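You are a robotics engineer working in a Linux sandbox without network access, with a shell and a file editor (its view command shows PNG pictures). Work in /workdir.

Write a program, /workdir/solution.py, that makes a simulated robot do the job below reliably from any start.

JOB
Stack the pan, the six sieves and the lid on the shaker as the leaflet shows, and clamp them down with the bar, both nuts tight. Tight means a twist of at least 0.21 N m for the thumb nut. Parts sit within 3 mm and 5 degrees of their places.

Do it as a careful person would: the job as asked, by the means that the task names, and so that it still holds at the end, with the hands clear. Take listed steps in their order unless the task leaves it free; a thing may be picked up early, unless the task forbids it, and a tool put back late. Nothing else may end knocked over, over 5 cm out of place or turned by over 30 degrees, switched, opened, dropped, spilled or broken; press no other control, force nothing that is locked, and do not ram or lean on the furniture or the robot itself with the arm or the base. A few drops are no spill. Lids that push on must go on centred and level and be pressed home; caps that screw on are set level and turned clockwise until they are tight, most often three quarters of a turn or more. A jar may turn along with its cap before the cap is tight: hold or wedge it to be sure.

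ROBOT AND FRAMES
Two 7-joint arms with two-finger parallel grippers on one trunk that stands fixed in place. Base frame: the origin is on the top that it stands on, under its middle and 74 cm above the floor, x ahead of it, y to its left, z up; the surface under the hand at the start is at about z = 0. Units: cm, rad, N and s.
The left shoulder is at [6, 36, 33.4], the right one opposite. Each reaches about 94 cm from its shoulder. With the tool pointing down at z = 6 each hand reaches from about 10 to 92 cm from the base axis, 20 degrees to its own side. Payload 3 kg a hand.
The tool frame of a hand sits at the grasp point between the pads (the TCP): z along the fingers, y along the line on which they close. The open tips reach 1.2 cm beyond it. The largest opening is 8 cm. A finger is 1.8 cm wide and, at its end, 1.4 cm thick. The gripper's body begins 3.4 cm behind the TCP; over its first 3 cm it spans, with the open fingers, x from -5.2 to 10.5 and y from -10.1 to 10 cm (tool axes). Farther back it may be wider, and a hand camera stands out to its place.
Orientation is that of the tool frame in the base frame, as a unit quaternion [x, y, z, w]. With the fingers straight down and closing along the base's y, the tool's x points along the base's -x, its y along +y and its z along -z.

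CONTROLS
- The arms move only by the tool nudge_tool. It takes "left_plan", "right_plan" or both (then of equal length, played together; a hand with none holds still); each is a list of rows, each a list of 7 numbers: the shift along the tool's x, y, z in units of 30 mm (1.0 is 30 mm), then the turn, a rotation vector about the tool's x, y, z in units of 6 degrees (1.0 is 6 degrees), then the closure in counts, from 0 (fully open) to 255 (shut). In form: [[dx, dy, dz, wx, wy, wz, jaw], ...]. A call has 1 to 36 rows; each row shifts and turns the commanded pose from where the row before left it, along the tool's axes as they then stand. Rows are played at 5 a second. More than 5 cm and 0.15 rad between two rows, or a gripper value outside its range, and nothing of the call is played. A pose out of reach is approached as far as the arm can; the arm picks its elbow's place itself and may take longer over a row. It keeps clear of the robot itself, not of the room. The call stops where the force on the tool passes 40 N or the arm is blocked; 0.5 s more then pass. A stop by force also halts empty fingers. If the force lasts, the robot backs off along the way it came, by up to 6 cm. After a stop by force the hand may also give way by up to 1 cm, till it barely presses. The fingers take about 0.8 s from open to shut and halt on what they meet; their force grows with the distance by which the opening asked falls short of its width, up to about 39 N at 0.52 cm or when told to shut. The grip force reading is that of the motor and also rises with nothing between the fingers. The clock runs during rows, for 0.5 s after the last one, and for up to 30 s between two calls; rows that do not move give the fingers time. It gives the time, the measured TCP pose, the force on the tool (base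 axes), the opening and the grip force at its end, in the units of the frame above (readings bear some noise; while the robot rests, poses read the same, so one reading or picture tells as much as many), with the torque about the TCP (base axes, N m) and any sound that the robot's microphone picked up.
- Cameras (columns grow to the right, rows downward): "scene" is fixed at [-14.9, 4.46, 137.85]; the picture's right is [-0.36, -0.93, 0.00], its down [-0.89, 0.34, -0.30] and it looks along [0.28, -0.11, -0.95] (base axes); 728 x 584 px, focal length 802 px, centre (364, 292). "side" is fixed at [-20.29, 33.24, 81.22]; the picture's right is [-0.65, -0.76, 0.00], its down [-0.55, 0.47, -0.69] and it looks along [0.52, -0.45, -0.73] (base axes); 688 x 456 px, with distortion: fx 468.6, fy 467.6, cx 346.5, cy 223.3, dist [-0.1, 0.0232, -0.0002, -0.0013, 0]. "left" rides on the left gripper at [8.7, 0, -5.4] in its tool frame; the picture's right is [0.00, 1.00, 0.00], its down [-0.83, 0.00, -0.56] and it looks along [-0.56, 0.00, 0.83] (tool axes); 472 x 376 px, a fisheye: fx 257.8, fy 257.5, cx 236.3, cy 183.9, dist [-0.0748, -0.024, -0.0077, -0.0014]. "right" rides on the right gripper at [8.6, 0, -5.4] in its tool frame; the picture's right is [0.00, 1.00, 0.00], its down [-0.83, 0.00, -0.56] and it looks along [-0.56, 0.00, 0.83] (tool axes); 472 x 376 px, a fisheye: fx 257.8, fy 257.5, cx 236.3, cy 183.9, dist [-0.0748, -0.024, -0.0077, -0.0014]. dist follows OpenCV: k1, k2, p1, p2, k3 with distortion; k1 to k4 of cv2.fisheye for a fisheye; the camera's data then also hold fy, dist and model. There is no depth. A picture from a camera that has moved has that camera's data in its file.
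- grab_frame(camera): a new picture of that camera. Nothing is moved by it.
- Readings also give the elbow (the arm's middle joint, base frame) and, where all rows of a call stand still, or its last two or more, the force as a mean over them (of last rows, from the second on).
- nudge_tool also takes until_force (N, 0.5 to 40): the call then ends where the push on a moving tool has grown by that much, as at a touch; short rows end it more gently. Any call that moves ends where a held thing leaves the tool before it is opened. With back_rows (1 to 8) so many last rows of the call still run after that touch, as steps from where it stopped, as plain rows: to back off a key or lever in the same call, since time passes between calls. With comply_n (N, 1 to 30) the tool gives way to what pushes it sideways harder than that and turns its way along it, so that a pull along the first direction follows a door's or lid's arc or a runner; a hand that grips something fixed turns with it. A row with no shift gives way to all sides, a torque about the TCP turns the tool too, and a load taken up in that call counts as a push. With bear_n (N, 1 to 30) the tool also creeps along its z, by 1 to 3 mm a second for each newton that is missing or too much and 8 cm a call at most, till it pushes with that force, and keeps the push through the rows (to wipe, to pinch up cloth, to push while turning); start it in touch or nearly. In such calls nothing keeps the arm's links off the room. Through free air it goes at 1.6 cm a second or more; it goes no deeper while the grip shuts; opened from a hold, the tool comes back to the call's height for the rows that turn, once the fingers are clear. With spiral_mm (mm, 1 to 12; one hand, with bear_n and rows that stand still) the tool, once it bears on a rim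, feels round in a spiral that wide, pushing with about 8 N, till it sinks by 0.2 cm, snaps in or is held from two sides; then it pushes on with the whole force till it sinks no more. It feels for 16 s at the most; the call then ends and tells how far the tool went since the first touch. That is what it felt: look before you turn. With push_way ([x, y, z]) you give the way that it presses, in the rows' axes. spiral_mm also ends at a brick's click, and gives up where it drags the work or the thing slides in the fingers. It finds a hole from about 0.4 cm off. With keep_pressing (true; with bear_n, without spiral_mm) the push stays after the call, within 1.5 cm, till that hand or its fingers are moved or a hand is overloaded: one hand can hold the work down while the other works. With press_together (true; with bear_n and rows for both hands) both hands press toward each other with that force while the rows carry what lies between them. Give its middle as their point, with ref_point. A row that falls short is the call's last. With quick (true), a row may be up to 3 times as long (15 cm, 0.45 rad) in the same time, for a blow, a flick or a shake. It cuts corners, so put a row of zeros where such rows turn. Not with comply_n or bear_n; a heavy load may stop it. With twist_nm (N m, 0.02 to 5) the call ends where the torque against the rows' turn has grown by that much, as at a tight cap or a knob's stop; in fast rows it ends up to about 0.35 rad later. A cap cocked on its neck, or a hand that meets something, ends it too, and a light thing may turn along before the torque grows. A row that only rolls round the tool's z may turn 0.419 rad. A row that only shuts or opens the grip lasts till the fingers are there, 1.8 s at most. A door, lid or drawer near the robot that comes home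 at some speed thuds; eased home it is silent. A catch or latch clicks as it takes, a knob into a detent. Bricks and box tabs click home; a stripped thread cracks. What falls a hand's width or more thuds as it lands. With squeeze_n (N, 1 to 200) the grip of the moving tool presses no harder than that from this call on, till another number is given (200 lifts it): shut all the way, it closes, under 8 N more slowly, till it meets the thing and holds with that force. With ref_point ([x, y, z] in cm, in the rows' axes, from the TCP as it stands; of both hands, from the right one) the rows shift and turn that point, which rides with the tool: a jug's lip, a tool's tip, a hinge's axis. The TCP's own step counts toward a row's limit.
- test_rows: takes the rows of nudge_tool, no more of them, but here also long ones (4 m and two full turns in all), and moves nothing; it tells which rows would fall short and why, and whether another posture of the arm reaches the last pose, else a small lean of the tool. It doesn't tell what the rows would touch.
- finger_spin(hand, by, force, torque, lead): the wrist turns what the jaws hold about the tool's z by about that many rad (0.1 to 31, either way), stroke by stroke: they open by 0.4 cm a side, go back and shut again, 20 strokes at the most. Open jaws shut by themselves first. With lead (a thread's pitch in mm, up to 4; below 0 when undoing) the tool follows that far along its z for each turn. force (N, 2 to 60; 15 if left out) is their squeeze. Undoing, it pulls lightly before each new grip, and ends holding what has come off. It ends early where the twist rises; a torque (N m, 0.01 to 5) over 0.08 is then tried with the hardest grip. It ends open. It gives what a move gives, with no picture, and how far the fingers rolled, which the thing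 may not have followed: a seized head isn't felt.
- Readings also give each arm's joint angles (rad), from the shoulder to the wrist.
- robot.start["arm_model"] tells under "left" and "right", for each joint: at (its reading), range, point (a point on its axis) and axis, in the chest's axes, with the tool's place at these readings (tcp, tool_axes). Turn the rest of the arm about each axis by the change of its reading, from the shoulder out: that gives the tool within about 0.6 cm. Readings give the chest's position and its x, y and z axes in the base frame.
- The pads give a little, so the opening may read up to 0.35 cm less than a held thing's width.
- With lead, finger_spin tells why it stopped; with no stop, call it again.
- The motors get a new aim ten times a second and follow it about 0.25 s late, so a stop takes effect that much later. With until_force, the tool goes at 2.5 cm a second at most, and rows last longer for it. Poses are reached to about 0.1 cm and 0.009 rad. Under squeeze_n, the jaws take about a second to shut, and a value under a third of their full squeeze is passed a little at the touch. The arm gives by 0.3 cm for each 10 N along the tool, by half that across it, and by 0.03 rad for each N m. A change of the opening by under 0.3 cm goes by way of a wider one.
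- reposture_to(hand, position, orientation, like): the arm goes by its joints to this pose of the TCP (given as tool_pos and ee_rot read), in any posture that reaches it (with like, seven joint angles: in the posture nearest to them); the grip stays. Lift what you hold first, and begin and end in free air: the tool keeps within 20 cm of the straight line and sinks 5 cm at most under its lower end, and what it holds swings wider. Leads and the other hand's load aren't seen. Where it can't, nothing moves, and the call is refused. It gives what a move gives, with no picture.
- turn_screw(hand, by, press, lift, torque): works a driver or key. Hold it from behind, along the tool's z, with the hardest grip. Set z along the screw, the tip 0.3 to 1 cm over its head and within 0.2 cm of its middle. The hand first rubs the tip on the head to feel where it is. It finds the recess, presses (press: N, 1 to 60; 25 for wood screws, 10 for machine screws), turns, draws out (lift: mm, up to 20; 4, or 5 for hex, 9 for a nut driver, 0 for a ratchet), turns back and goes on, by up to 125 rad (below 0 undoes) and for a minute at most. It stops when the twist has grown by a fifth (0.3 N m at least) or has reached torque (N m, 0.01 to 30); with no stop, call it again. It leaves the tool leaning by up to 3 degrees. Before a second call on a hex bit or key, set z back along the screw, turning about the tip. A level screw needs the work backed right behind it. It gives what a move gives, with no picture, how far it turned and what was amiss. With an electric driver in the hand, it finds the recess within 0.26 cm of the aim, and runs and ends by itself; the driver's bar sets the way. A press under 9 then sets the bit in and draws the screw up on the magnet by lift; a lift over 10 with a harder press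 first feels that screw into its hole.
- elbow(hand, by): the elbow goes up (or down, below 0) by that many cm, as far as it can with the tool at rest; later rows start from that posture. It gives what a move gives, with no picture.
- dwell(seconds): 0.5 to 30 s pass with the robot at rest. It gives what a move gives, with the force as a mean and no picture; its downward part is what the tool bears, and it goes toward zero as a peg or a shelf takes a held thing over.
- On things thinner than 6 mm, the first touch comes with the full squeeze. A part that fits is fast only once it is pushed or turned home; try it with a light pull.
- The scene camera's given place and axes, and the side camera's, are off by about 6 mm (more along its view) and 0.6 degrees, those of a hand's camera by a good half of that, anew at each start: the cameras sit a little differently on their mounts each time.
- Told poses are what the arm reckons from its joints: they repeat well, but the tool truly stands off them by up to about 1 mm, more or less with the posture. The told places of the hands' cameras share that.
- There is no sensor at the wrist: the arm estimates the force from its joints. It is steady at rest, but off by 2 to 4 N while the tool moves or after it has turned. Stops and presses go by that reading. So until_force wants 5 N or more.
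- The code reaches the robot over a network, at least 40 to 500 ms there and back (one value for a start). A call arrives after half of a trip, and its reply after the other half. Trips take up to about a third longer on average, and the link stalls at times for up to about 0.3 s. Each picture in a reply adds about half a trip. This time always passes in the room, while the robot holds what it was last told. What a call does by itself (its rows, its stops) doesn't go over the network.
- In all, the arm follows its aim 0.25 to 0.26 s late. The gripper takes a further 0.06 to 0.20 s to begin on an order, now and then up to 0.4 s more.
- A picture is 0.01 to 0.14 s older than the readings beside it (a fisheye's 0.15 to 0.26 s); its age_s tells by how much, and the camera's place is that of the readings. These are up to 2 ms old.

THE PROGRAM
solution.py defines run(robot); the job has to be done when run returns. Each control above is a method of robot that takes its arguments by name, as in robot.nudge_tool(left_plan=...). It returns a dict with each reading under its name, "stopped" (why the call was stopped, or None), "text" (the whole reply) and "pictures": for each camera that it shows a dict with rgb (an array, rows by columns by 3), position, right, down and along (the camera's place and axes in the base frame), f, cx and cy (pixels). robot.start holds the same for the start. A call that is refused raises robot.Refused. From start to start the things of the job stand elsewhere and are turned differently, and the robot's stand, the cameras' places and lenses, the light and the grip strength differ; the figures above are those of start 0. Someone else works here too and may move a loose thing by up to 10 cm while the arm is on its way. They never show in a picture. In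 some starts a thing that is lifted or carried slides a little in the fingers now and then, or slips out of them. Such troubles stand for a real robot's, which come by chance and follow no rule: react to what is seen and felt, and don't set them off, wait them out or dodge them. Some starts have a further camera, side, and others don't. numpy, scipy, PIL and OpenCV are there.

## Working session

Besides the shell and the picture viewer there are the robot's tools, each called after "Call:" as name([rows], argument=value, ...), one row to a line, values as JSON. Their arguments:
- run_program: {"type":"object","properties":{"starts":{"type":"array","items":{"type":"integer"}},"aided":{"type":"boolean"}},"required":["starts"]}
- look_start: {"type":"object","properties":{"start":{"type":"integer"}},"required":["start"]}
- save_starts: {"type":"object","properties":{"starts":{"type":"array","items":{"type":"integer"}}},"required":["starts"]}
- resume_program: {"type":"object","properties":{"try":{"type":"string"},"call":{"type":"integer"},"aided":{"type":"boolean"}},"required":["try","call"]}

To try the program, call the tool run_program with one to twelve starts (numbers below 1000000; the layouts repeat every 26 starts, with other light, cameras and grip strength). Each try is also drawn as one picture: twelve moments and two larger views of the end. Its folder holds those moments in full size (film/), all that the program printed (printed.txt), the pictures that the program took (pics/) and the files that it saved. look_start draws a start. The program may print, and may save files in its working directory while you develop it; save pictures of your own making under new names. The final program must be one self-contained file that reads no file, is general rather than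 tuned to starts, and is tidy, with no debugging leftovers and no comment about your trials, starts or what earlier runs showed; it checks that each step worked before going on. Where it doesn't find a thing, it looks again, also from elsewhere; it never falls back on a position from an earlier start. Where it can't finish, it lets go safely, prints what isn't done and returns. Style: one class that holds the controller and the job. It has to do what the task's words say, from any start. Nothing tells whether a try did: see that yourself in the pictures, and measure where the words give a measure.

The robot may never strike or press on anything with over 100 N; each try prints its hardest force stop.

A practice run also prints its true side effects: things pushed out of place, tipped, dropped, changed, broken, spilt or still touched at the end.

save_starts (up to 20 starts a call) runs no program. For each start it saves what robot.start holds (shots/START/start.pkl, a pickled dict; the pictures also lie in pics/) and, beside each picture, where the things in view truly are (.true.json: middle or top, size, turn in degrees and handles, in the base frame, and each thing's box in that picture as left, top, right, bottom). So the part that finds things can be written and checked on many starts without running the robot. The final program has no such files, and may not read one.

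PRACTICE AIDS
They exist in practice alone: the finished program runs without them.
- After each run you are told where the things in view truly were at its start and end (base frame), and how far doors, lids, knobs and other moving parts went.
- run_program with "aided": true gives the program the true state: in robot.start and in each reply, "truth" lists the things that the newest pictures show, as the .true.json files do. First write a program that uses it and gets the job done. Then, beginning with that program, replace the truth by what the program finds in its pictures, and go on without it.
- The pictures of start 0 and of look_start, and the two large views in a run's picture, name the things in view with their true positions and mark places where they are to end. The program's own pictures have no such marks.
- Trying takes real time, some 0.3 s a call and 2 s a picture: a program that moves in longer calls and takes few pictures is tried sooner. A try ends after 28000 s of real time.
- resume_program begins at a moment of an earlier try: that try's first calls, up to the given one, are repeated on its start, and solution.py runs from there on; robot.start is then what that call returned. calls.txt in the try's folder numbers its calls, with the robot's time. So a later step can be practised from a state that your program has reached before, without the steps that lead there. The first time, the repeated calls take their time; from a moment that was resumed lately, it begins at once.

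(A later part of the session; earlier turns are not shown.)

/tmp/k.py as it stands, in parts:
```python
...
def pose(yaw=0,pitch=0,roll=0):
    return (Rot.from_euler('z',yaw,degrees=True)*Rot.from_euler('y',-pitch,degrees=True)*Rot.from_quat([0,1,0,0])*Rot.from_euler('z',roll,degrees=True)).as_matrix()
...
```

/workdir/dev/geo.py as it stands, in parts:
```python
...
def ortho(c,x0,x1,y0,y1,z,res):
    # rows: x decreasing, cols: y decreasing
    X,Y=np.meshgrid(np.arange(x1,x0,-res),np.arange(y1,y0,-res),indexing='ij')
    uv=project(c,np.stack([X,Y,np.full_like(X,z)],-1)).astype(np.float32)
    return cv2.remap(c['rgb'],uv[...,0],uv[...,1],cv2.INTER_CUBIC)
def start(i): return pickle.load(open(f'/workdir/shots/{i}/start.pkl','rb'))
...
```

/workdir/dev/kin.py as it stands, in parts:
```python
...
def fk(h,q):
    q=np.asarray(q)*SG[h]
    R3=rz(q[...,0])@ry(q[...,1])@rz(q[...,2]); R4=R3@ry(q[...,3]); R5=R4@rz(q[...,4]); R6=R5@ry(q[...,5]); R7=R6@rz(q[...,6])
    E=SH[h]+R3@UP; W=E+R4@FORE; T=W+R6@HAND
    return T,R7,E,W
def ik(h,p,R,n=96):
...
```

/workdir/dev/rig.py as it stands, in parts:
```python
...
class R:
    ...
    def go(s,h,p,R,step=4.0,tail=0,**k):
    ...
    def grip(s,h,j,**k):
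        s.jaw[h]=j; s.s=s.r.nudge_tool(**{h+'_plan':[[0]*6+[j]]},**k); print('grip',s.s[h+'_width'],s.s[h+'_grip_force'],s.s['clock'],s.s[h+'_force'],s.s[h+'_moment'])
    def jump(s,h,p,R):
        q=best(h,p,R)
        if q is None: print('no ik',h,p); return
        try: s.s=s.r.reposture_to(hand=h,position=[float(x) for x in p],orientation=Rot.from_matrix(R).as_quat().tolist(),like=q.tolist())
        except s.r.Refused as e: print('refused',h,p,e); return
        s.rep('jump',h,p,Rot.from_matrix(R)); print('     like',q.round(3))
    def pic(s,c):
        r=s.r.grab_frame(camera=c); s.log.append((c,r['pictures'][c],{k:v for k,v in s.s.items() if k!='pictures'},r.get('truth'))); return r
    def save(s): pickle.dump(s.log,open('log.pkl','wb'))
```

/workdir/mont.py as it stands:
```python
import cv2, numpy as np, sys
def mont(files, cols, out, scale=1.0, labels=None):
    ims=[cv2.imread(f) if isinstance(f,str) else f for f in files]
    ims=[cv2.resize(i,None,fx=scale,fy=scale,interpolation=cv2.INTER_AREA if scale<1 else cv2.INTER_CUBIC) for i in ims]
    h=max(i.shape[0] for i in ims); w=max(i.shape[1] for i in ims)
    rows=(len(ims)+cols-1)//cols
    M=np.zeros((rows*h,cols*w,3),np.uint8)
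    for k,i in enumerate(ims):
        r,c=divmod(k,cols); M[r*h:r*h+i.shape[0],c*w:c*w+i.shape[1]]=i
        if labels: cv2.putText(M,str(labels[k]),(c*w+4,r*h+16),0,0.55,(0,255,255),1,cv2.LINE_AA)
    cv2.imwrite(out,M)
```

View /workdir/v/a.png

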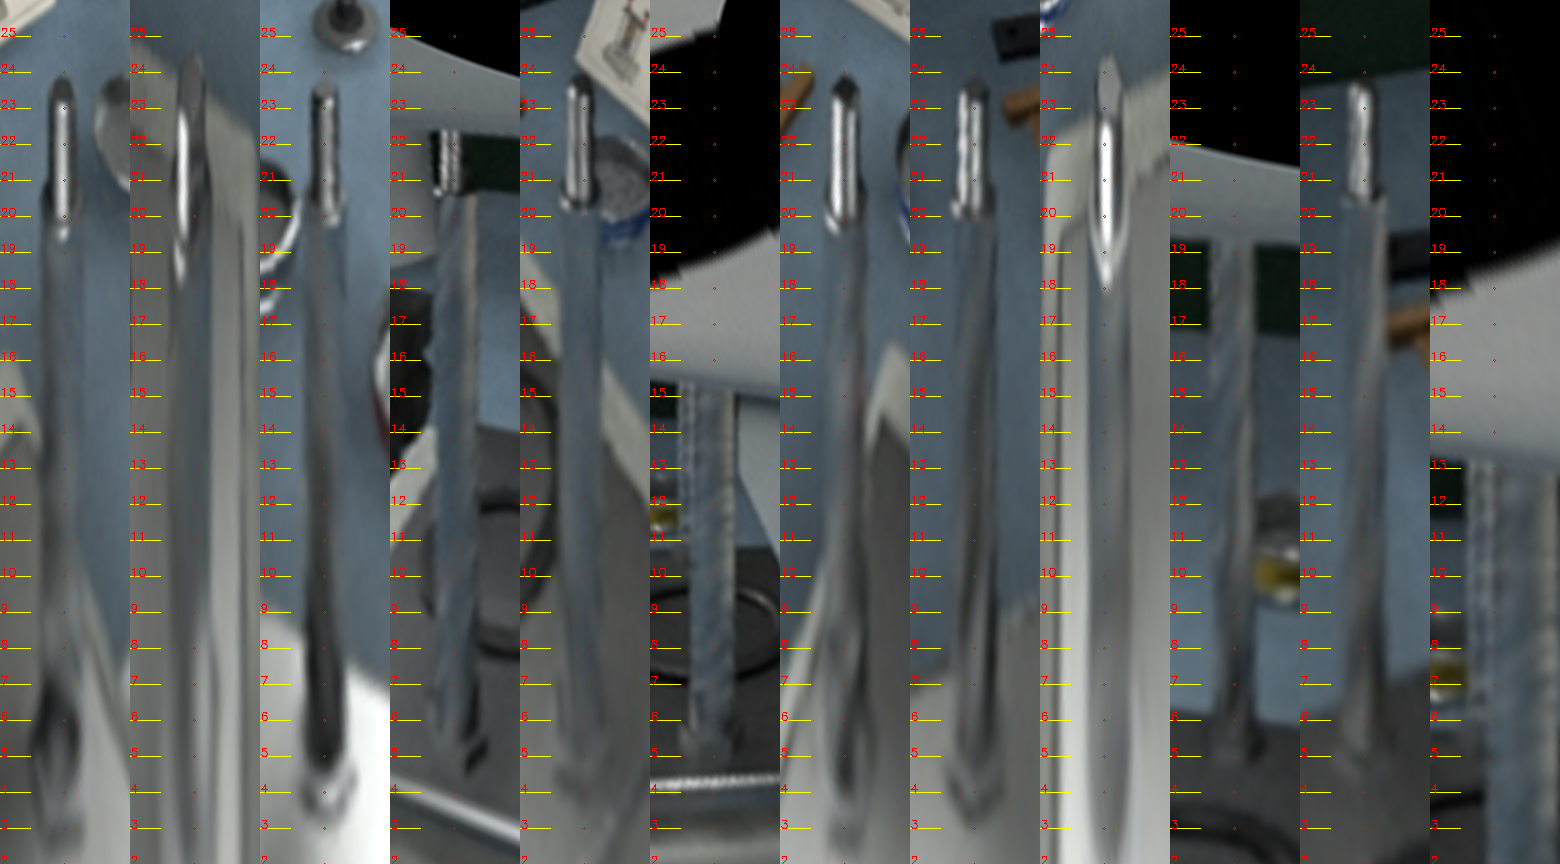

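```bash
cd /workdir; cat > dev/e.py <<'E'
def run(robot):
    r=R(robot); h='right'
    r.jump('left',[38,22,36],pose())
    C=np.array([30.97,-3.49])
    def pick(p,z,yaw):
        r.jump(h,[*p,32],pose(yaw)); r.go(h,[*p,8],pose(yaw)); r.pic(h); r.go(h,[*p,z],pose(yaw),step=2); r.grip(h,255,squeeze_n=20); r.pic(h); r.go(h,[*p,32],pose(yaw)); r.pic(h)
    def show():
        r.jump(h,[38,-12,36],pose(90))
        r.jump('left',[38,-2,43.5],pose(-90,56)); r.pic('left')
        r.go('left',[38,-3,40],pose(-90,75)); r.pic('left')
        r.jump('left',[38,22,38],pose(-90))
    def probe(z,offs):
        r.jump(h,[*C,32],pose(54)); r.go(h,[*C,20],pose(54),until_force=15); r.pic(h); r.go(h,[*C,z+3],pose(54),until_force=15); r.pic(h)
        for o in offs:
            r.go(h,[*(C+o),z+1.0],pose(54),step=1); r.go(h,[*(C+o),z-1],pose(54),step=.15,until_force=8); print('   OFF',o,r.s[h+'_moment'])
            if o is offs[-1]: break
            r.go(h,[*(C+o),z+1.0],pose(54),step=1)
        r.pic(h); r.grip(h,30); r.pic(h); r.go(h,[*C,z+4],pose(54)); r.pic(h); r.go(h,[*C,32],pose(54)); r.grip(h,0)
    pick([40.5,-22.8],3.0,0); show()
    probe(8.6,[(0,0),(.1,0),(.2,0),(.3,0),(.45,0),(-.15,0),(-.3,0),(0,.15),(0,.3),(0,-.15),(0,-.3),(0,0)][:]+[(0.,0.)])
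    pick([29.5,-20.6],2.1,100); show()
    probe(10.0,[(0,0),(.1,0),(.2,0),(.3,0),(.45,0),(-.15,0),(-.3,0),(0,.15),(0,.3),(0,-.15),(0,-.3),(0,0)][:]+[(0.,0.)])
    pick([40,-40.1],2.6,0); show(); r.jump(h,[40,-40.1,32],pose(0)); r.go(h,[40,-40.1,2.65],pose(0)); r.grip(h,0); r.go(h,[40,-40.1,32],pose(0))
    pick([52.6,-29.9],1.6,90); show(); r.jump(h,[52.6,-29.9,32],pose(90)); r.go(h,[52.6,-29.9,1.65],pose(90)); r.grip(h,0); r.go(h,[52.6,-29.9,32],pose(90))
    r.save()
E
cat /tmp/k.py dev/rig.py dev/e.py > solution.py
```

```text
(no output)
```

Call:
run_program(starts=[4], aided=true)

```text
start 4: the program ran to its end; ended at 307 s after 165 calls; force stops 0; side effects: none; picture: runs/006_start4/film.png
truly, at the start (base frame, cm): catch pan middle [40.5, -22.8, 1.4], turned -67.0 degrees; purple sieve middle [17.9, 8.7, 1.3], turned 122.0 degrees; blue sieve middle [45.6, 5.3, 1.3], turned 78.0 degrees; green sieve middle [18.1, -25.4, 1.3], turned 36.0 degrees; yellow sieve middle [29.5, 22.2, 1.3], turned 144.0 degrees; orange sieve middle [7.2, 13.5, 1.3], turned -2.0 degrees; red sieve middle [29.5, -20.6, 1.3], turned 49.0 degrees; sieve lid middle [40.0, -40.1, 1.6], turned -123.0 degrees; clamp bar middle [49.7, 29.1, 0.6], turned -7.0 degrees; thumb nut middle [22.8, -32.7, 0.9], turned 2.0 degrees; thumb nut middle [52.6, -29.9, 0.9], turned 125.0 degrees; iron powder tin middle [65.0, -48.5, 4.5], turned -96.0 degrees; leaflet middle [61.9, -3.5, 13.3], turned -90.0 degrees
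truly, at the end (base frame, cm): catch pan middle [31.1, -3.5, 6.9], turned -15.0 degrees; purple sieve middle [17.9, 8.7, 1.3], turned 122.0 degrees; blue sieve middle [45.6, 5.3, 1.3], turned 78.0 degrees; green sieve middle [18.1, -25.4, 1.3], turned 36.0 degrees; yellow sieve middle [29.5, 22.2, 1.3], turned 144.0 degrees; orange sieve middle [7.2, 13.5, 1.3], turned -2.0 degrees; red sieve middle [31.1, -3.5, 9.0], turned -1.0 degrees; sieve lid middle [39.9, -40.1, 1.6], turned -124.0 degrees; clamp bar middle [49.7, 29.1, 0.6], turned -7.0 degrees; thumb nut middle [22.8, -32.7, 0.9], turned 2.0 degrees; thumb nut middle [52.7, -29.9, 0.9], turned 125.0 degrees; iron powder tin middle [65.0, -48.5, 4.5], turned -96.0 degrees; leaflet middle [61.9, -3.5, 13.3], turned -90.0 degrees; bar rest middle [43.0, 20.0, 0.7], turned -90.0 degrees; bronze powder tin middle [66.0, -59.0, 4.5], turned -81.0 degrees
28, 0.37, -1.463] F [-0.5, 1.1, 1.1] w 8.0
     ["right joints allow a turn about the tool's z of: [4.189, -2.967]", 'stops so far: 1']
go right [ 52.6 -29.9   1.6] -> [52.57, -29.79, 1.58] [0.   0.32 0.  ] None 278.9 [0.14, 0.468, -0.003, 2.45, 0.03, 0.223, -1.464] F [0.0, -1.3, 2.2] w 8.0
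     ["right joints allow a turn about the tool's z of: [4.363, -2.967]", 'stops so far: 1']
grip 2.94 18.5 282.2 [0.1, -0.4, 1.6] [-0.11, -0.21, 0.12]
go right [ 52.6 -29.9  32. ] -> [52.47, -30.04, 32.0] [-0.16  0.16  0.  ] None 285.5 [0.145, -0.223, -0.017, 2.353, 0.0, 1.009, -1.443] F [-0.6, -0.5, -0.8] w 2.94
     ["right joints allow a turn about the tool's z of: [3.665, -2.269]", 'stops so far: 1']
jump right [ 38 -12  36] -> [37.96, -12.02, 36.04] [ 0.24 -0.08 -0.08] None 288.3 [0.62, -0.473, 0.021, 2.475, 0.014, 1.145, -0.937] F [2.3, -0.1, 0.1] w 2.94
     ['stops so far: 1']
     like [ 0.621 -0.476  0.02   2.478  0.01   1.139 -0.936]
jump left [38.  -2.  43.5] -> [37.97, -1.99, 43.45] [-0.11 -0.01  0.15] None 291.1 [0.822, -0.463, -0.072, 2.501, 1.155, 0.695, -1.611] F [-3.4, 1.5, -0.6] w 8.0
     ['stops so far: 1']
     like [ 0.824 -0.462 -0.073  2.501  1.154  0.691 -1.61 ]
go left [38. -3. 40.] -> [37.99, -3.0, 40.08] [ 0.21 -0.11 -0.26] None 293.3 [0.929, -0.391, -0.213, 2.567, 1.735, 0.78, -2.189] F [-4.3, 1.5, 0.8] w 8.0
     ["left joints allow a turn about the tool's z of: [1.396, -4.189]", 'stops so far: 1']
jump left [38 22 38] -> [37.96, 22.04, 38.0] [0.08 0.24 0.16] None 297.6 [0.429, -0.663, -0.017, 2.566, -0.007, 1.237, -1.15] F [0.0, -2.9, 0.0] w 8.0
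     ['stops so far: 1']
     like [ 0.426 -0.66  -0.012  2.563 -0.008  1.239 -1.151]
jump right [ 52.6 -29.9  32. ] -> [52.62, -29.93, 31.97] [ 0.24 -0.08 -0.08] None 299.7 [0.154, -0.215, -0.023, 2.342, -0.007, 1.018, -1.435] F [-0.1, 0.0, 0.0] w 2.94
     ['stops so far: 1']
     like [ 0.143 -0.217 -0.012  2.346 -0.003  1.013 -1.438]
go right [ 52.6  -29.9    1.65] -> [52.71, -29.83, 1.68] [-0.08 -0.08 -0.08] None 302.3 [0.138, 0.466, -0.005, 2.447, 0.003, 0.227, -1.44] F [-0.4, 1.2, 0.4] w 2.94
     ["right joints allow a turn about the tool's z of: [4.363, -2.967]", 'stops so far: 1']
grip 8.0 0.1 303.9 [0.2, 1.3, 0.1] [-0.18, -0.09, 0.12]
go right [ 52.6 -29.9  32. ] -> [52.46, -30.0, 32.09] [-0.24  0.4  -0.08] None 306.5 [0.122, -0.225, 0.003, 2.354, 0.009, 1.005, -1.447] F [-0.5, 0.4, 0.0] w 8.0
     ["right joints allow a turn about the tool's z of: [3.665, -2.269]", 'stops so far: 1']
```

```bash
cd /workdir; grep -v "like\|^     \[.right joints allow[^,]*,[^,]*\]$" runs/006_start4/printed.txt | python3 -c "
import sys,re
L=sys.stdin.read().split('\n')
for i,l in enumerate(L):
    if 'OFF' in l:
        p=[x for x in L[i-3:i] if x.startswith('go')][-1]
        print(l, re.sub(r'.*-> (\[.*?\]) \[.*?\] (.{0,12}).*(F .*)',r'\1 \2 \3',p))
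    elif l.startswith('grip') or 'leant' in l or 'block' in l or 'sound' in l or 'heard' in l: print(l[:250])
"; grep -n -m1 -B8 -A3 OFF runs/006_start4/printed.txt | cut -c1-330; python3 -c "
from mont import *
import glob,cv2
f=sorted(glob.glob('runs/006_start4/pics/*left.png'))[1:]
mont([cv2.imread(x)[40:280,116:356] for x in f],4,'v/a.png',2,[x[-13:] for x in f])
f=sorted(glob.glob('runs/006_start4/pics/*right.png'))[1:]
k=[1,2,4,5,7,9,10,11,12,13,18,21]
mont([f[i] for i in k],4,'v/b.png',1.05,[f[i][-13:] for i in k])
"
```

```text
grip 5.89 17.5 10.9 [2.3, -2.9, 1.5] [0.16, 0.12, -0.09]
   OFF (0, 0) [0.03, 0.07, 0.03] [30.95, -3.47, 8.48] stopped in r F [-0.6, -0.6, 0.2] w 5.89
   OFF (0.1, 0) [0.17, -0.21, 0.13] [31.13, -3.46, 8.74] stopped in r F [-0.6, -0.7, 0.8] w 5.89
   OFF (0.2, 0) [0.17, 0.01, 0.2] [31.19, -3.5, 8.75] stopped in r F [-0.4, -0.8, 0.2] w 5.89
   OFF (0.3, 0) [-0.15, -0.12, -0.04] [31.28, -3.44, 8.76] stopped in r F [-0.4, 1.4, 1.1] w 5.89
   OFF (0.45, 0) [0.1, 0.05, -0.04] [31.43, -3.44, 8.76] stopped in r F [-0.2, 0.4, 1.2] w 5.89
   OFF (-0.15, 0) [-0.16, -0.02, -0.01] [30.9, -3.42, 8.41] stopped in r F [-0.8, -1.2, 2.7] w 5.89
   OFF (-0.3, 0) [-0.04, -0.11, 0.17] [30.73, -3.42, 8.72] stopped in r F [0.5, -0.2, 0.5] w 5.89
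   OFF (0, 0.15) [-0.01, 0.3, 0.03] [30.96, -3.44, 8.42] stopped in r F [2.3, 0.6, 2.0] w 5.89
   OFF (0, 0.3) [-0.07, 0.02, 0.08] [31.06, -3.18, 8.67] stopped in r F [-0.6, -0.5, 0.3] w 5.89
   OFF (0, -0.15) [0.03, 0.1, 0.15] [30.98, -3.56, 8.31] stopped in r F [1.0, -0.4, 3.0] w 5.89
   OFF (0, -0.3) [0.11, 0.01, -0.02] [30.99, -3.68, 8.54] stopped in r F [-0.2, 2.2, -0.9] w 5.89
   OFF (0, 0) [-0.17, 0.11, -0.04] [30.99, -3.53, 8.28] stopped in r F [0.4, 0.6, 0.4] w 5.89
   OFF (0.0, 0.0) [0.03, 0.14, 0.25] [31.04, -3.43, 8.26] stopped in r F [0.2, 0.0, 0.5] w 5.89
grip 7.1 0.0 116.1 [0.5, 0.5, 0.4] [0.04, 0.2, 0.29]
grip 8.0 0.0 122.7 [-1.1, 1.0, -0.9] [0.02, 0.1, 0.0]
go right [ 29.5 -20.6   2.1] -> [28.19, -20.91, 2.63] [ 0.32  0.03 -0.02] stopped in row 3 (right hand): the arm was blocked; the commanded pose is now the measured one 132.8 [-0.768, -0.941, 1.962, 2.894, 1.77, 0.871, -2.208] F [-1.1, 0.9, 0.5] w 8.
     ["right joints allow a turn about the tool's z of: [4.363, -0.349]", 'the right forearm leant on something, up to 91 N', 'stops so far: 1', 'stopped in row 3 (right hand): the arm was blocked; the commanded pose is now the measured one']
grip 5.82 17.8 135.0 [-1.3, 1.1, 0.1] [0.17, 0.07, 0.06]
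   OFF (0, 0) [-0.06, -0.32, -0.11] [31.01, -3.42, 10.29] stopped in r F [-2.4, 0.7, -0.5] w 5.82
   OFF (0.1, 0) [0.04, 0.01, 0.04] [31.09, -3.53, 10.28] stopped in r F [-0.4, 0.0, 0.2] w 5.82
   OFF (0.2, 0) [-0.11, 0.12, -0.1] [31.09, -3.46, 10.29] stopped in r F [-1.1, 0.7, 0.2] w 5.79
   OFF (0.3, 0) [-0.11, -0.03, 0.05] [31.34, -3.5, 10.74] stopped in r F [0.4, 0.3, 3.2] w 5.79
   OFF (0.45, 0) [0.07, -0.04, 0.11] [31.48, -3.45, 10.76] stopped in r F [-0.8, -0.2, 2.5] w 5.79
   OFF (-0.15, 0) [-0.02, 0.06, 0.04] [30.88, -3.43, 10.27] stopped in r F [-0.2, -0.2, 1.6] w 5.79
   OFF (-0.3, 0) [0.03, 0.08, 0.06] [30.74, -3.52, 10.29] stopped in r F [0.1, -0.5, 2.3] w 5.79
   OFF (0, 0.15) [0.23, 0.17, 0.06] [31.06, -3.33, 10.6] stopped in r F [-0.9, -1.2, 1.1] w 5.79
   OFF (0, 0.3) [0.17, 0.12, 0.15] [31.01, -3.11, 10.74] stopped in r F [1.2, -1.1, 1.4] w 5.79
   OFF (0, -0.15) [-0.06, 0.0, 0.07] [30.94, -3.57, 10.27] stopped in r F [0.9, 0.1, 0.8] w 5.79
   OFF (0, -0.3) [-0.12, -0.01, 0.09] [30.97, -3.73, 10.27] stopped in r F [0.0, 0.6, 1.6] w 5.79
   OFF (0, 0) [0.19, -0.15, -0.03] [31.07, -3.45, 10.26] stopped in r F [-1.6, -0.6, 1.8] w 5.79
   OFF (0.0, 0.0) [-0.07, 0.01, 0.1] [31.02, -3.49, 10.26] stopped in r F [1.1, 0.6, 0.9] w 5.79
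grip 7.1 0.2 228.6 [1.2, 0.5, 0.4] [-0.15, -0.07, 0.13]
grip 8.0 0.0 234.6 [-0.1, 0.7, -0.2] [-0.21, -0.05, 0.02]
grip 1.73 18.4 245.8 [2.6, -2.2, 1.6] [0.11, 0.15, 0.22]
grip 8.0 0.1 268.3 [2.0, -1.8, 1.2] [-0.02, 0.1, 0.02]
grip 2.94 18.5 282.2 [0.1, -0.4, 1.6] [-0.11, -0.21, 0.12]
grip 8.0 0.1 303.9 [0.2, 1.3, 0.1] [-0.18, -0.09, 0.12]
22-go right [30.97 -3.49 20.  ] -> [31.02, -3.46, 20.04] [ 0.05 -0.1  -0.25] None 36.4 [0.805, -0.19, 0.115, 2.669, 0.033, 0.665, -0.049] F [-1.2, 1.8, 2.6] w 5.89
23-     ["right joints allow a turn about the tool's z of: [2.269, -3.665]"]
24-go right [30.97 -3.49 11.6 ] -> [31.01, -3.57, 11.67] [-0.41  0.05  0.26] None 41.5 [0.789, 0.047, 0.122, 2.7, -0.035, 0.394, -0.005] F [-0.1, -1.4, -2.6] w 5.89
25-     ["right joints allow a turn about the tool's z of: [2.094, -3.665]"]
26-go right [30.97 -3.49  9.6 ] -> [30.95, -3.45, 9.49] [ 0.26  0.   -0.25] None 43.8 [0.785, 0.119, 0.122, 2.691, -0.035, 0.333, 0.002] F [-0.4, -0.4, -1.1] w 5.89
27-     ["right joints allow a turn about the tool's z of: [2.094, -4.363]"]
28-go right [30.97 -3.49  7.6 ] -> [30.95, -3.47, 8.48] [ 0.26  0.   -0.25] stopped in row 11 (right hand): the force on the tool changed by as much as was asked; the commanded pose now lies on the row's line, as far along as the tool got 46.9 [0.787, 0.154, 0.117, 2.688, -0.051, 0.302, 0.014] F [-0.6, -0.6, 0.2] w 5.89
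29-     ["right joints allow a turn about the tool's z of: [2.967, -4.363]", "stopped in row 11 (right hand): the force on the tool changed by as much as was asked; the commanded pose now lies on the row's line, as far along as the tool got"]
30:   OFF (0, 0) [0.03, 0.07, 0.03]
31-go right [30.97 -3.49  9.6 ] -> [30.93, -3.47, 9.54] [-0.46 -0.11  0.26] None 48.3 [0.792, 0.117, 0.115, 2.691, -0.068, 0.337, 0.023] F [-0.3, -0.9, -1.0] w 5.89
32-     ["right joints allow a turn about the tool's z of: [2.094, -4.363]"]
33-go right [31.07 -3.49  9.6 ] -> [31.07, -3.5, 9.65] [0.26 0.   0.26] None 49.5 [0.782, 0.115, 0.124, 2.691, -0.033, 0.337, -0.012] F [-0.3, -1.3, -0.6] w 5.89
```

View /workdir/v/a.png

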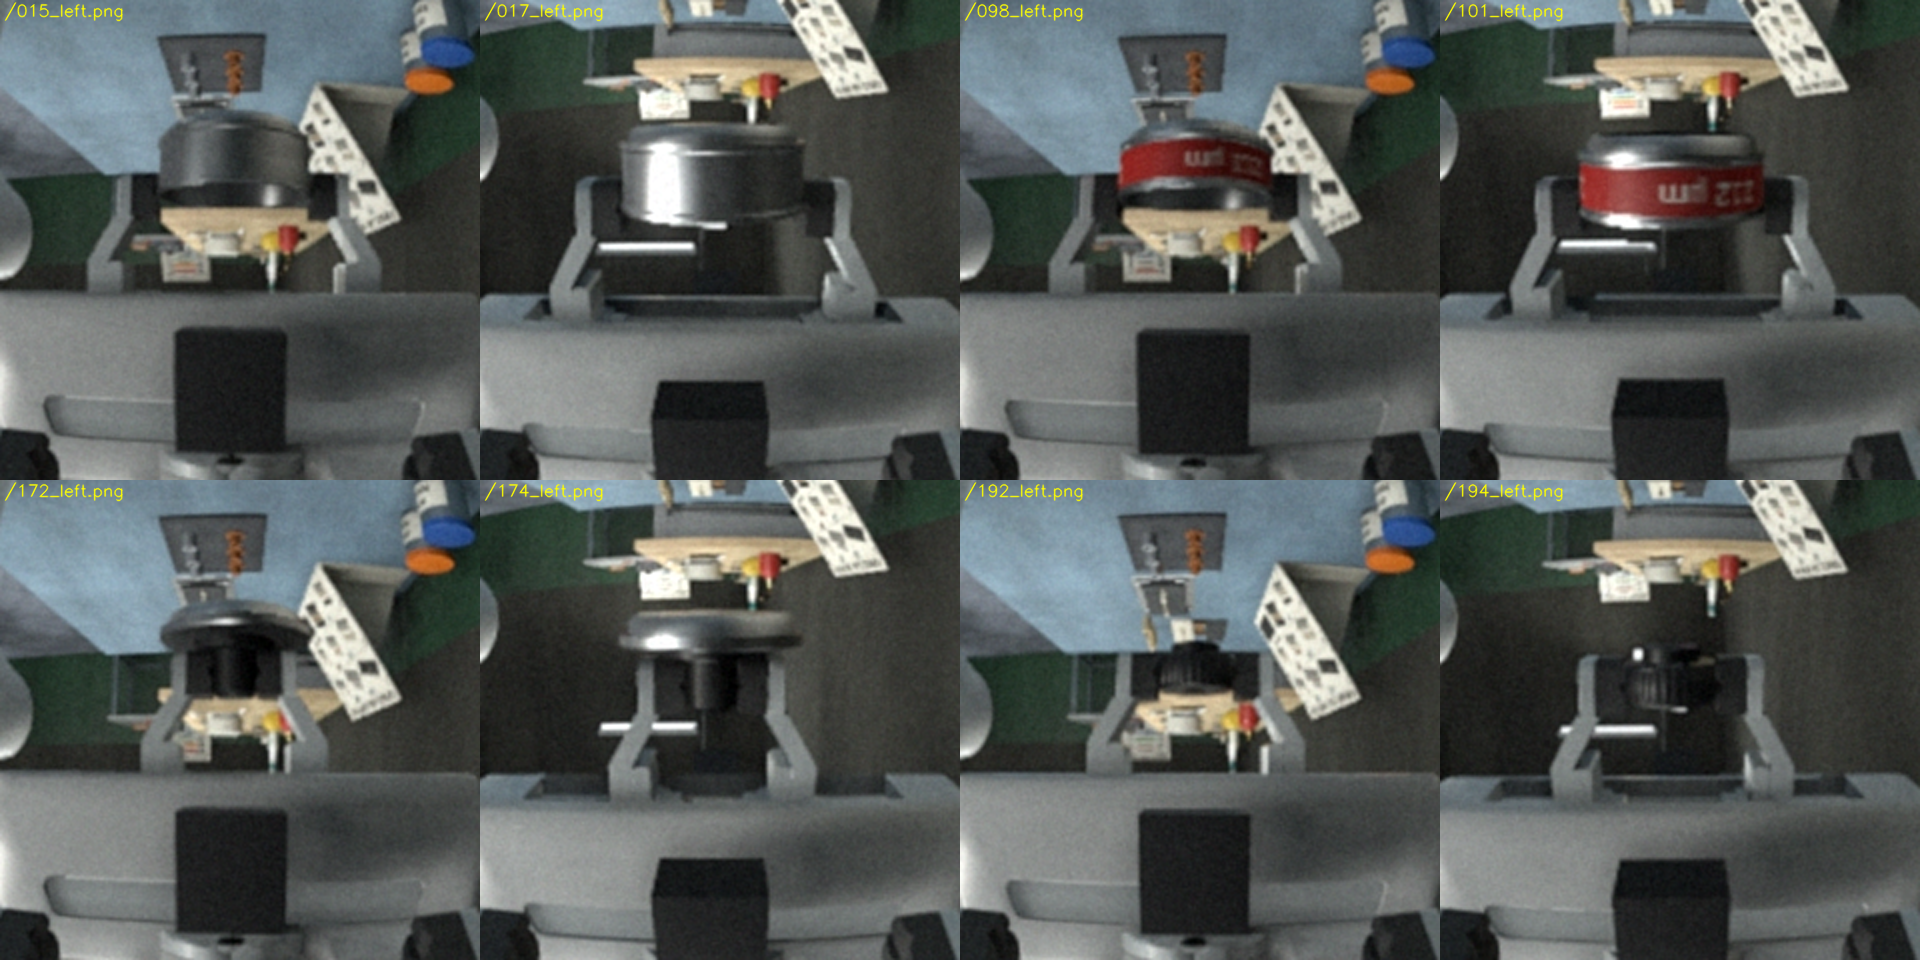

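View /workdir/v/b.png

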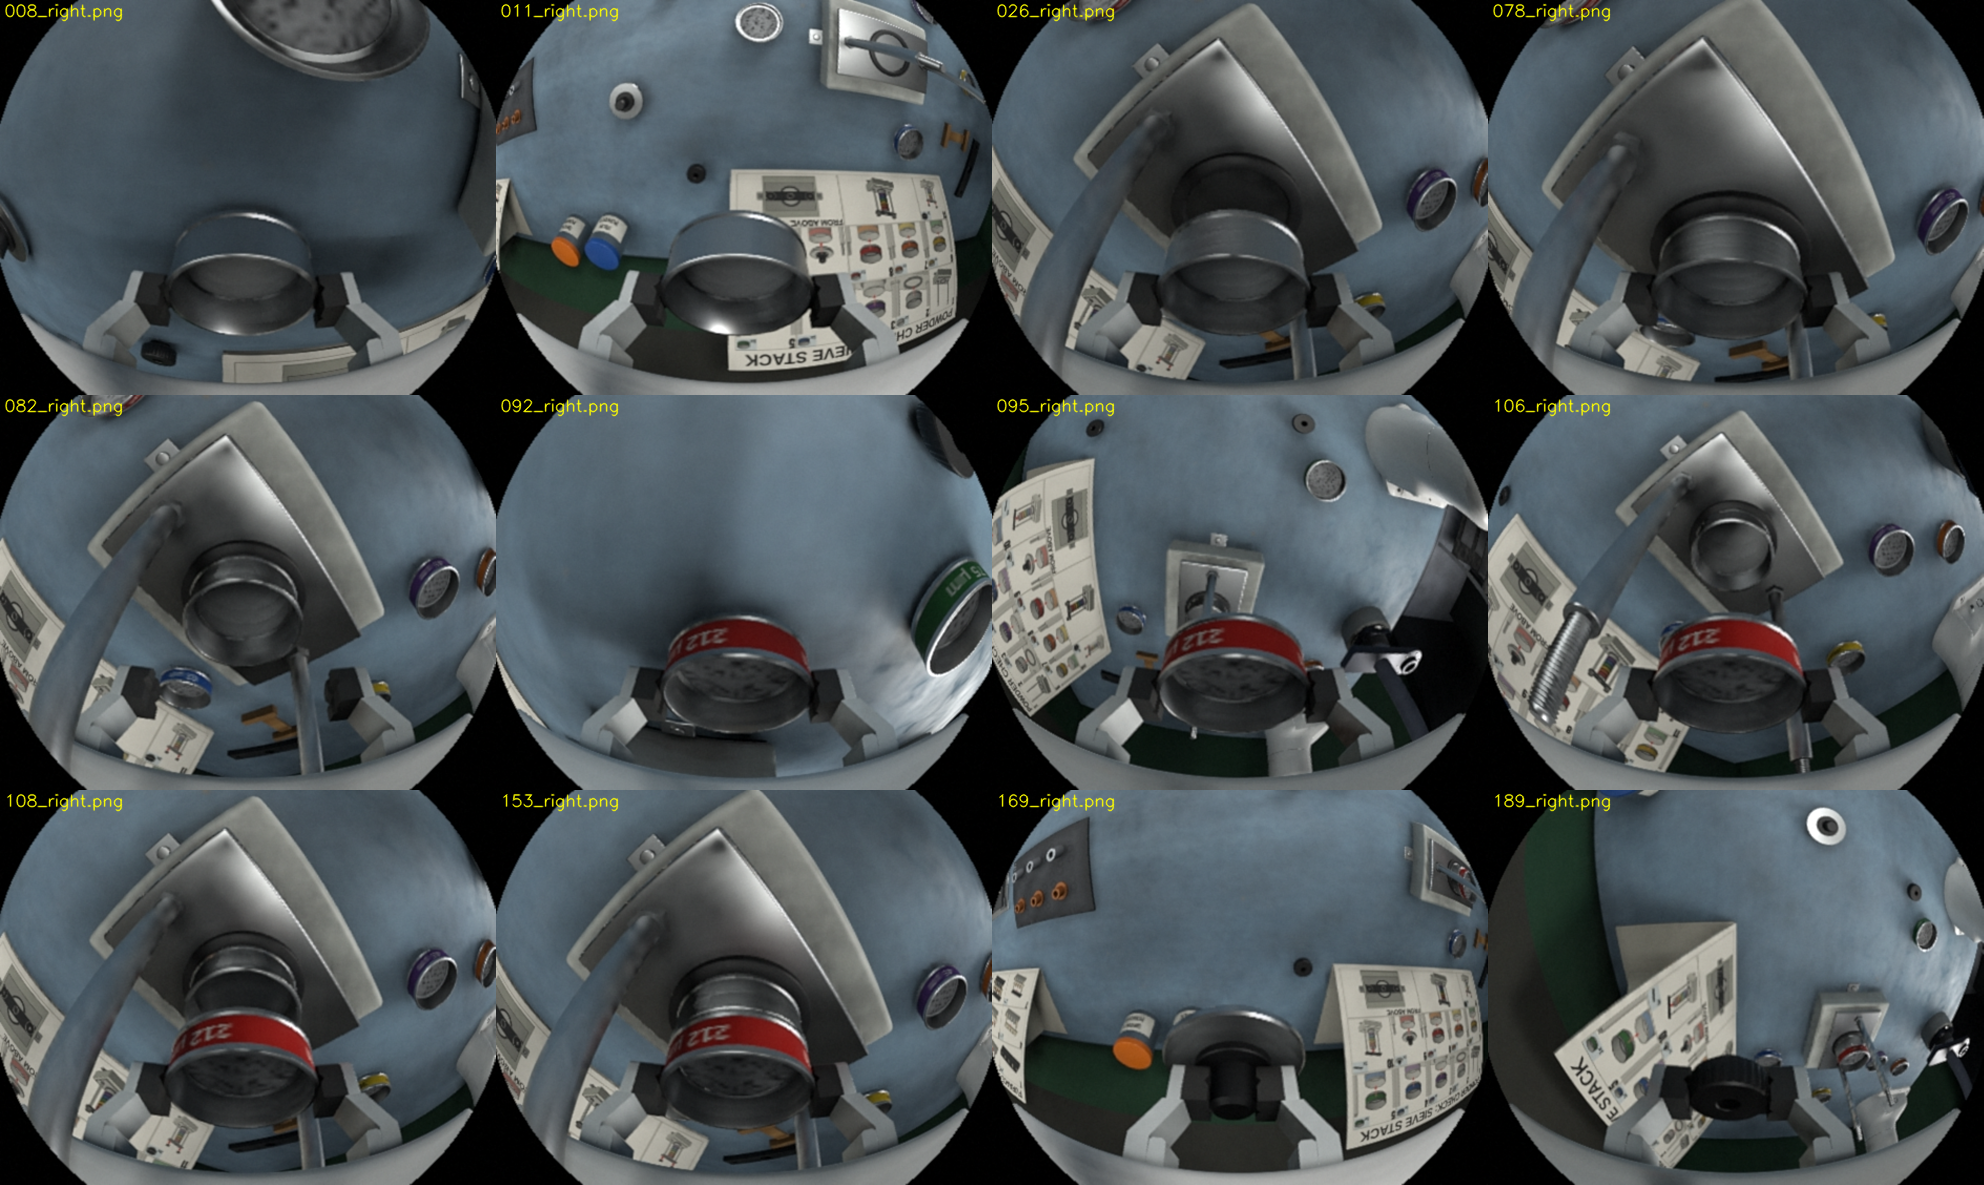

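```bash
cd /workdir/dev; cat > t7.py <<'E'
from kin import *
import re,sys,json
np.set_printoptions(precision=3,suppress=True,linewidth=170)
def jac(h,q):
    T,R,_,_=fk(h,q); J=np.zeros((6,7))
    for i in range(7):
        d=q.copy(); d[i]+=1e-5; T2,R2,_,_=fk(h,d); J[:3,i]=(T2-T)/1e-5/100; J[3:,i]=Rot.from_matrix(R2@R.T).as_rotvec()/1e-5
    return J
def track(h,q,p1,R1,n=30):
    p0,R0,_,_=fk(h,q); rv=Rot.from_matrix(R1@R0.T).as_rotvec(); q=q.copy()
    for k in range(1,n+1):
        p=p0+(p1-p0)*k/n; R=Rot.from_rotvec(rv*k/n).as_matrix()@R0
        for _ in range(2):
            T,Rc,_,_=fk(h,q); q+=np.linalg.pinv(jac(h,q))@np.r_[(p-T)/100,Rot.from_matrix(R@Rc.T).as_rotvec()]
    return q
last={}
for l in open(sys.argv[1]):
    m=re.match(r'(go|jump) (\w+) .*?(\[[^\]]*\]) F',l)
    if not m: continue
    h=m[2]; q=np.array(json.loads(m[3]))
    if m[1]=='go' and h in last:
        p,R,_,_=fk(h,q); p0=fk(h,last[h])[0]
        if np.linalg.norm(p-p0)>3 or abs(q-last[h]).max()>.2: print(h,p0.round(0),p.round(0),'from',last[h],'got',q,'diff',q-track(h,last[h],p,R))
    last[h]=q
E
python3 t7.py ../runs/006_start4/printed.txt | head -24
```

```text
right [ 40. -23.  32.] [ 40. -23.   8.] from [ 0.304 -0.545  0.061  2.637  0.035  1.047  0.337] got [ 0.276  0.093  0.082  2.813 -0.031  0.237  0.386] diff [-0.011  0.     0.01  -0.    -0.004  0.     0.003]
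right [ 40. -23.   8.] [ 41. -23.   3.] from [ 0.276  0.093  0.082  2.813 -0.031  0.237  0.386] got [ 0.314  0.29   0.028  2.772 -0.096  0.08   0.435] diff [-0.002  0.     0.001 -0.    -0.004  0.     0.003]
right [ 41. -23.   3.] [ 41. -23.  32.] from [ 0.314  0.29   0.028  2.772 -0.096  0.08   0.435] got [ 0.269 -0.541  0.091  2.634  0.054  1.051  0.318] diff [-0.01  -0.     0.009 -0.     0.005  0.    -0.004]
left [38. -2. 44.] [38. -3. 40.] from [ 0.822 -0.463 -0.072  2.499  1.15   0.693 -1.607] got [ 0.93  -0.386 -0.216  2.569  1.742  0.785 -2.189] diff [ 0.005 -0.    -0.004 -0.    -0.001 -0.002 -0.   ]
right [31. -4. 32.] [31. -3. 20.] from [ 0.822 -0.408  0.087  2.529  0.045  1.019 -0.068] got [ 0.805 -0.19   0.115  2.669  0.033  0.665 -0.049] diff [-0.011 -0.     0.011 -0.     0.003  0.    -0.002]
right [31. -3. 20.] [31. -4. 12.] from [ 0.805 -0.19   0.115  2.669  0.033  0.665 -0.049] got [ 0.789  0.047  0.122  2.7   -0.035  0.394 -0.005] diff [-0.005  0.     0.005 -0.    -0.001  0.     0.   ]
right [31. -3.  8.] [31. -4. 13.] from [ 0.752  0.162  0.147  2.679 -0.079  0.312  0.028] got [ 0.738  0.014  0.176  2.702 -0.01   0.424 -0.021] diff [-0.006  0.     0.006 -0.    -0.     0.     0.   ]
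right [31. -4. 13.] [31. -4. 32.] from [ 0.738  0.014  0.176  2.702 -0.01   0.424 -0.021] got [ 0.744 -0.414  0.164  2.529  0.075  1.021 -0.089] diff [-0.014 -0.001  0.013 -0.     0.006  0.    -0.005]
right [ 29. -21.  32.] [ 29. -21.   8.] from [ 0.606 -0.892 -0.024  2.852 -0.021  1.18  -1.148] got [-0.597 -0.944  1.681  2.944  1.534  0.934 -2.096] diff [-1.197 -0.862  1.708 -0.14   1.572  0.794 -0.962]
right [ 29. -21.   8.] [ 28. -21.   3.] from [-0.597 -0.944  1.681  2.944  1.534  0.934 -2.096] got [-0.768 -0.941  1.962  2.894  1.77   0.871 -2.208] diff [-0.012  0.022  0.003 -0.001 -0.006 -0.022 -0.005]
right [ 28. -21.   3.] [ 29. -21.  32.] from [-0.768 -0.941  1.962  2.894  1.77   0.871 -2.208] got [-0.353 -1.255  0.775  2.793  0.73   1.51  -1.854] diff [ 0.002  0.002 -0.001  0.    -0.002 -0.002  0.002]
left [38. -2. 44.] [38. -3. 40.] from [ 0.82  -0.461 -0.07   2.499  1.15   0.695 -1.609] got [ 0.927 -0.387 -0.216  2.569  1.74   0.791 -2.192] diff [ 0.005 -0.    -0.004 -0.    -0.001 -0.002 -0.   ]
right [31. -3. 32.] [31. -4. 20.] from [ 0.824 -0.407  0.089  2.524  0.044  1.021 -0.065] got [ 0.805 -0.19   0.113  2.674  0.037  0.656 -0.052] diff [-0.011 -0.     0.012 -0.     0.004  0.    -0.003]
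right [31. -4. 20.] [31. -4. 13.] from [ 0.805 -0.19   0.113  2.674  0.037  0.656 -0.052] got [ 0.791  0.002  0.124  2.7    0.002  0.438 -0.024] diff [-0.007  0.     0.007  0.    -0.    -0.     0.   ]
right [31. -4. 10.] [31. -4. 14.] from [ 0.759  0.093  0.148  2.695 -0.045  0.356  0.005] got [ 0.754 -0.024  0.162  2.698  0.005  0.466 -0.03 ] diff [-0.005 -0.     0.005 -0.     0.     0.    -0.   ]
right [31. -4. 14.] [31. -3. 32.] from [ 0.754 -0.024  0.162  2.698  0.005  0.466 -0.03 ] got [ 0.757 -0.412  0.152  2.525  0.07   1.025 -0.082] diff [-0.015 -0.001  0.014 -0.     0.007  0.    -0.005]
right [ 40. -40.  32.] [ 40. -40.   8.] from [-0.112 -0.642 -0.009  2.709 -0.005  1.07  -0.113] got [-0.106  0.04  -0.014  2.896 -0.005  0.211 -0.115] diff [ 0.004  0.    -0.004  0.     0.001 -0.    -0.001]
right [ 40. -40.   8.] [ 40. -40.   3.] from [-0.106  0.04  -0.014  2.896 -0.005  0.211 -0.115] got [-0.112  0.276 -0.007  2.847  0.     0.023 -0.126] diff [-0. -0.  0.  0. -0. -0.  0.]
right [ 40. -40.   3.] [ 40. -40.  32.] from [-0.112  0.276 -0.007  2.847  0.     0.023 -0.126] got [-0.106 -0.648 -0.012  2.712 -0.01   1.075 -0.11 ] diff [ 0.002 -0.    -0.002 -0.    -0.001  0.     0.001]
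left [38. -2. 44.] [38. -3. 40.] from [ 0.822 -0.461 -0.072  2.498  1.15   0.696 -1.607] got [ 0.929 -0.389 -0.216  2.569  1.738  0.785 -2.197] diff [ 0.005 -0.    -0.004 -0.    -0.001 -0.002 -0.   ]
right [ 40. -40.  32.] [ 40. -40.   3.] from [-0.108 -0.641 -0.012  2.707 -0.007  1.077 -0.112] got [-0.11   0.272  0.     2.85   0.038  0.019 -0.15 ] diff [ 0.003  0.    -0.001 -0.     0.01   0.    -0.007]
right [ 40. -40.   3.] [ 40. -40.  32.] from [-0.11   0.272  0.     2.85   0.038  0.019 -0.15 ] got [-0.087 -0.642 -0.028  2.705 -0.017  1.075 -0.103] diff [ 0.005 -0.    -0.005 -0.    -0.003  0.     0.003]
right [ 53. -30.  32.] [ 53. -30.   8.] from [ 0.161 -0.215 -0.026  2.342 -0.012  1.018 -1.433] got [ 0.152  0.281 -0.019  2.491  0.028  0.37  -1.463] diff [-0.003 -0.     0.003  0.    -0.002 -0.     0.001]
right [ 53. -30.   8.] [ 53. -30.   2.] from [ 0.152  0.281 -0.019  2.491  0.028  0.37  -1.463] got [ 0.14   0.468 -0.003  2.45   0.03   0.223 -1.464] diff [-0.006 -0.     0.004  0.    -0.009 -0.     0.006]
```

```bash
cd /workdir/dev; cat > t8.py <<'E'
from kin import *
np.set_printoptions(precision=3,suppress=True,linewidth=170)
a=np.array([0.251,-0.29,-0.059,2.822,1.719,1.449,-2.545]); b=np.array([-1.011,0.569,1.307,2.313,0.599,1.552,-2.827])
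Q=ik('left',np.array([38,10,32.]),pose(-90,90,90),3000); D=Q-a; t=(D@(b-a))/(D*D).sum(1); e=np.linalg.norm(D*t[:,None]-(b-a),axis=1)
for k in np.argsort(e)[:3]: print(Q[k],t[k],e[k])
print(fk('left',b)); print(Q[::len(Q)//25])
E
python3 t8.py
```

```text
[-1.543  1.585  1.503  2.957 -0.082  0.156 -3.129] 0.5528256079396847 1.176216588423016
[-1.543  1.586  1.502  2.957 -0.085  0.156 -3.127] 0.5526948225850435 1.176216602962301
[-1.543  1.585  1.504  2.958 -0.079  0.156 -3.13 ] 0.5529558055963936 1.1762185230676347
(array([36.552, 11.009, 28.28 ]), array([[ 0.393,  0.444, -0.805],
       [-0.321, -0.755, -0.572],
       [-0.862,  0.483, -0.154]]), array([22.752, 47.733, 58.862]), array([48.73 , 27.598, 37.359]))
[[-1.538  1.447  1.7    2.925  0.62   0.204 -3.617]
 [-1.539  1.499  1.645  2.944  0.411  0.175 -3.47 ]
 [-1.541  1.539  1.585  2.955  0.199  0.16  -3.323]
 [-1.543  1.574  1.523  2.958 -0.013  0.156 -3.176]
 [-1.544  1.61   1.461  2.954 -0.226  0.161 -3.029]
 [-1.546  1.651  1.402  2.942 -0.436  0.178 -2.882]
 [ 1.604 -1.453 -1.446  2.927  0.601  0.201 -3.604]
 [ 1.603 -1.503 -1.502  2.945  0.391  0.173 -3.457]
 [ 1.6   -1.542 -1.562  2.955  0.18   0.159 -3.31 ]
 [ 1.598 -1.577 -1.624  2.958 -0.032  0.156 -3.163]
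 [ 1.597 -1.613 -1.686  2.953 -0.245  0.162 -3.016]
 [ 1.596 -1.655 -1.745  2.94  -0.456  0.18  -2.869]
 [ 2.002  1.246 -1.734  2.929  2.56   2.441 -3.59 ]
 [ 1.992  1.371 -1.661  2.946  2.769  2.501 -3.443]
 [-1.191  1.27   1.278  2.501 -2.268 -0.504 -0.985]
 [-1.205  1.339  1.316  2.473 -2.413 -0.463 -0.838]
 [-1.213  1.396  1.354  2.45  -2.552 -0.436 -0.691]
 [-1.218  1.444  1.393  2.431 -2.689 -0.418 -0.544]
 [-1.221  1.489  1.432  2.417 -2.823 -0.406 -0.397]
 [-1.144 -1.288  1.43   2.935  2.625  2.464 -3.545]
 [ 1.965 -1.21  -1.892  2.522 -2.162 -0.545 -1.086]
 [ 1.945 -1.293 -1.852  2.492 -2.314 -0.489 -0.939]
 [ 1.934 -1.358 -1.814  2.466 -2.457 -0.454 -0.792]
 [ 1.927 -1.411 -1.776  2.444 -2.595 -0.43  -0.645]
 [ 1.923 -1.459 -1.737  2.426 -2.731 -0.414 -0.498]
 [ 1.912 -1.69  -1.508  2.419  2.801 -0.408  0.334]]
```

```bash
cd /workdir/dev; cat > t9.py <<'E'
from geo import *
import sys; sys.path.insert(0,'..')
from mont import mont
ims=[]
for i in (7,13,12,5):
    c=start(i)['pictures']['scene']
    im=ortho(c,-5,70,-55,75,1.5,0.2).astype(np.float32)
    L=np.log(cv2.GaussianBlur(im,(0,0),0.8)+6)
    b=L[...,2]-L[...,0]; g=L[...,1]-(L[...,2]+L[...,0])/2; l=L.mean(2)
    core=np.zeros(b.shape,bool); core[100:300,150:500]=True
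    b0=np.median(b[core]); g0=np.median(g[core]); l0=np.median(l[core]); print(i,b0,g0,np.exp(l0))
    ims+= [im[:,:,::-1].astype(np.uint8), cv2.cvtColor(np.clip(60-(b-b0)*400,0,255).astype(np.uint8),cv2.COLOR_GRAY2BGR), cv2.cvtColor(np.clip(128+(l-l0)*110,0,255).astype(np.uint8),cv2.COLOR_GRAY2BGR)]
mont(ims,3,'../v/a.png')
E
python3 t9.py
```

```text
7 0.2642715 0.044624805 98.37813
13 0.23896861 0.038396835 98.00907
12 0.3432572 0.0344491 93.01214
5 0.25217962 0.015635252 108.44179
```

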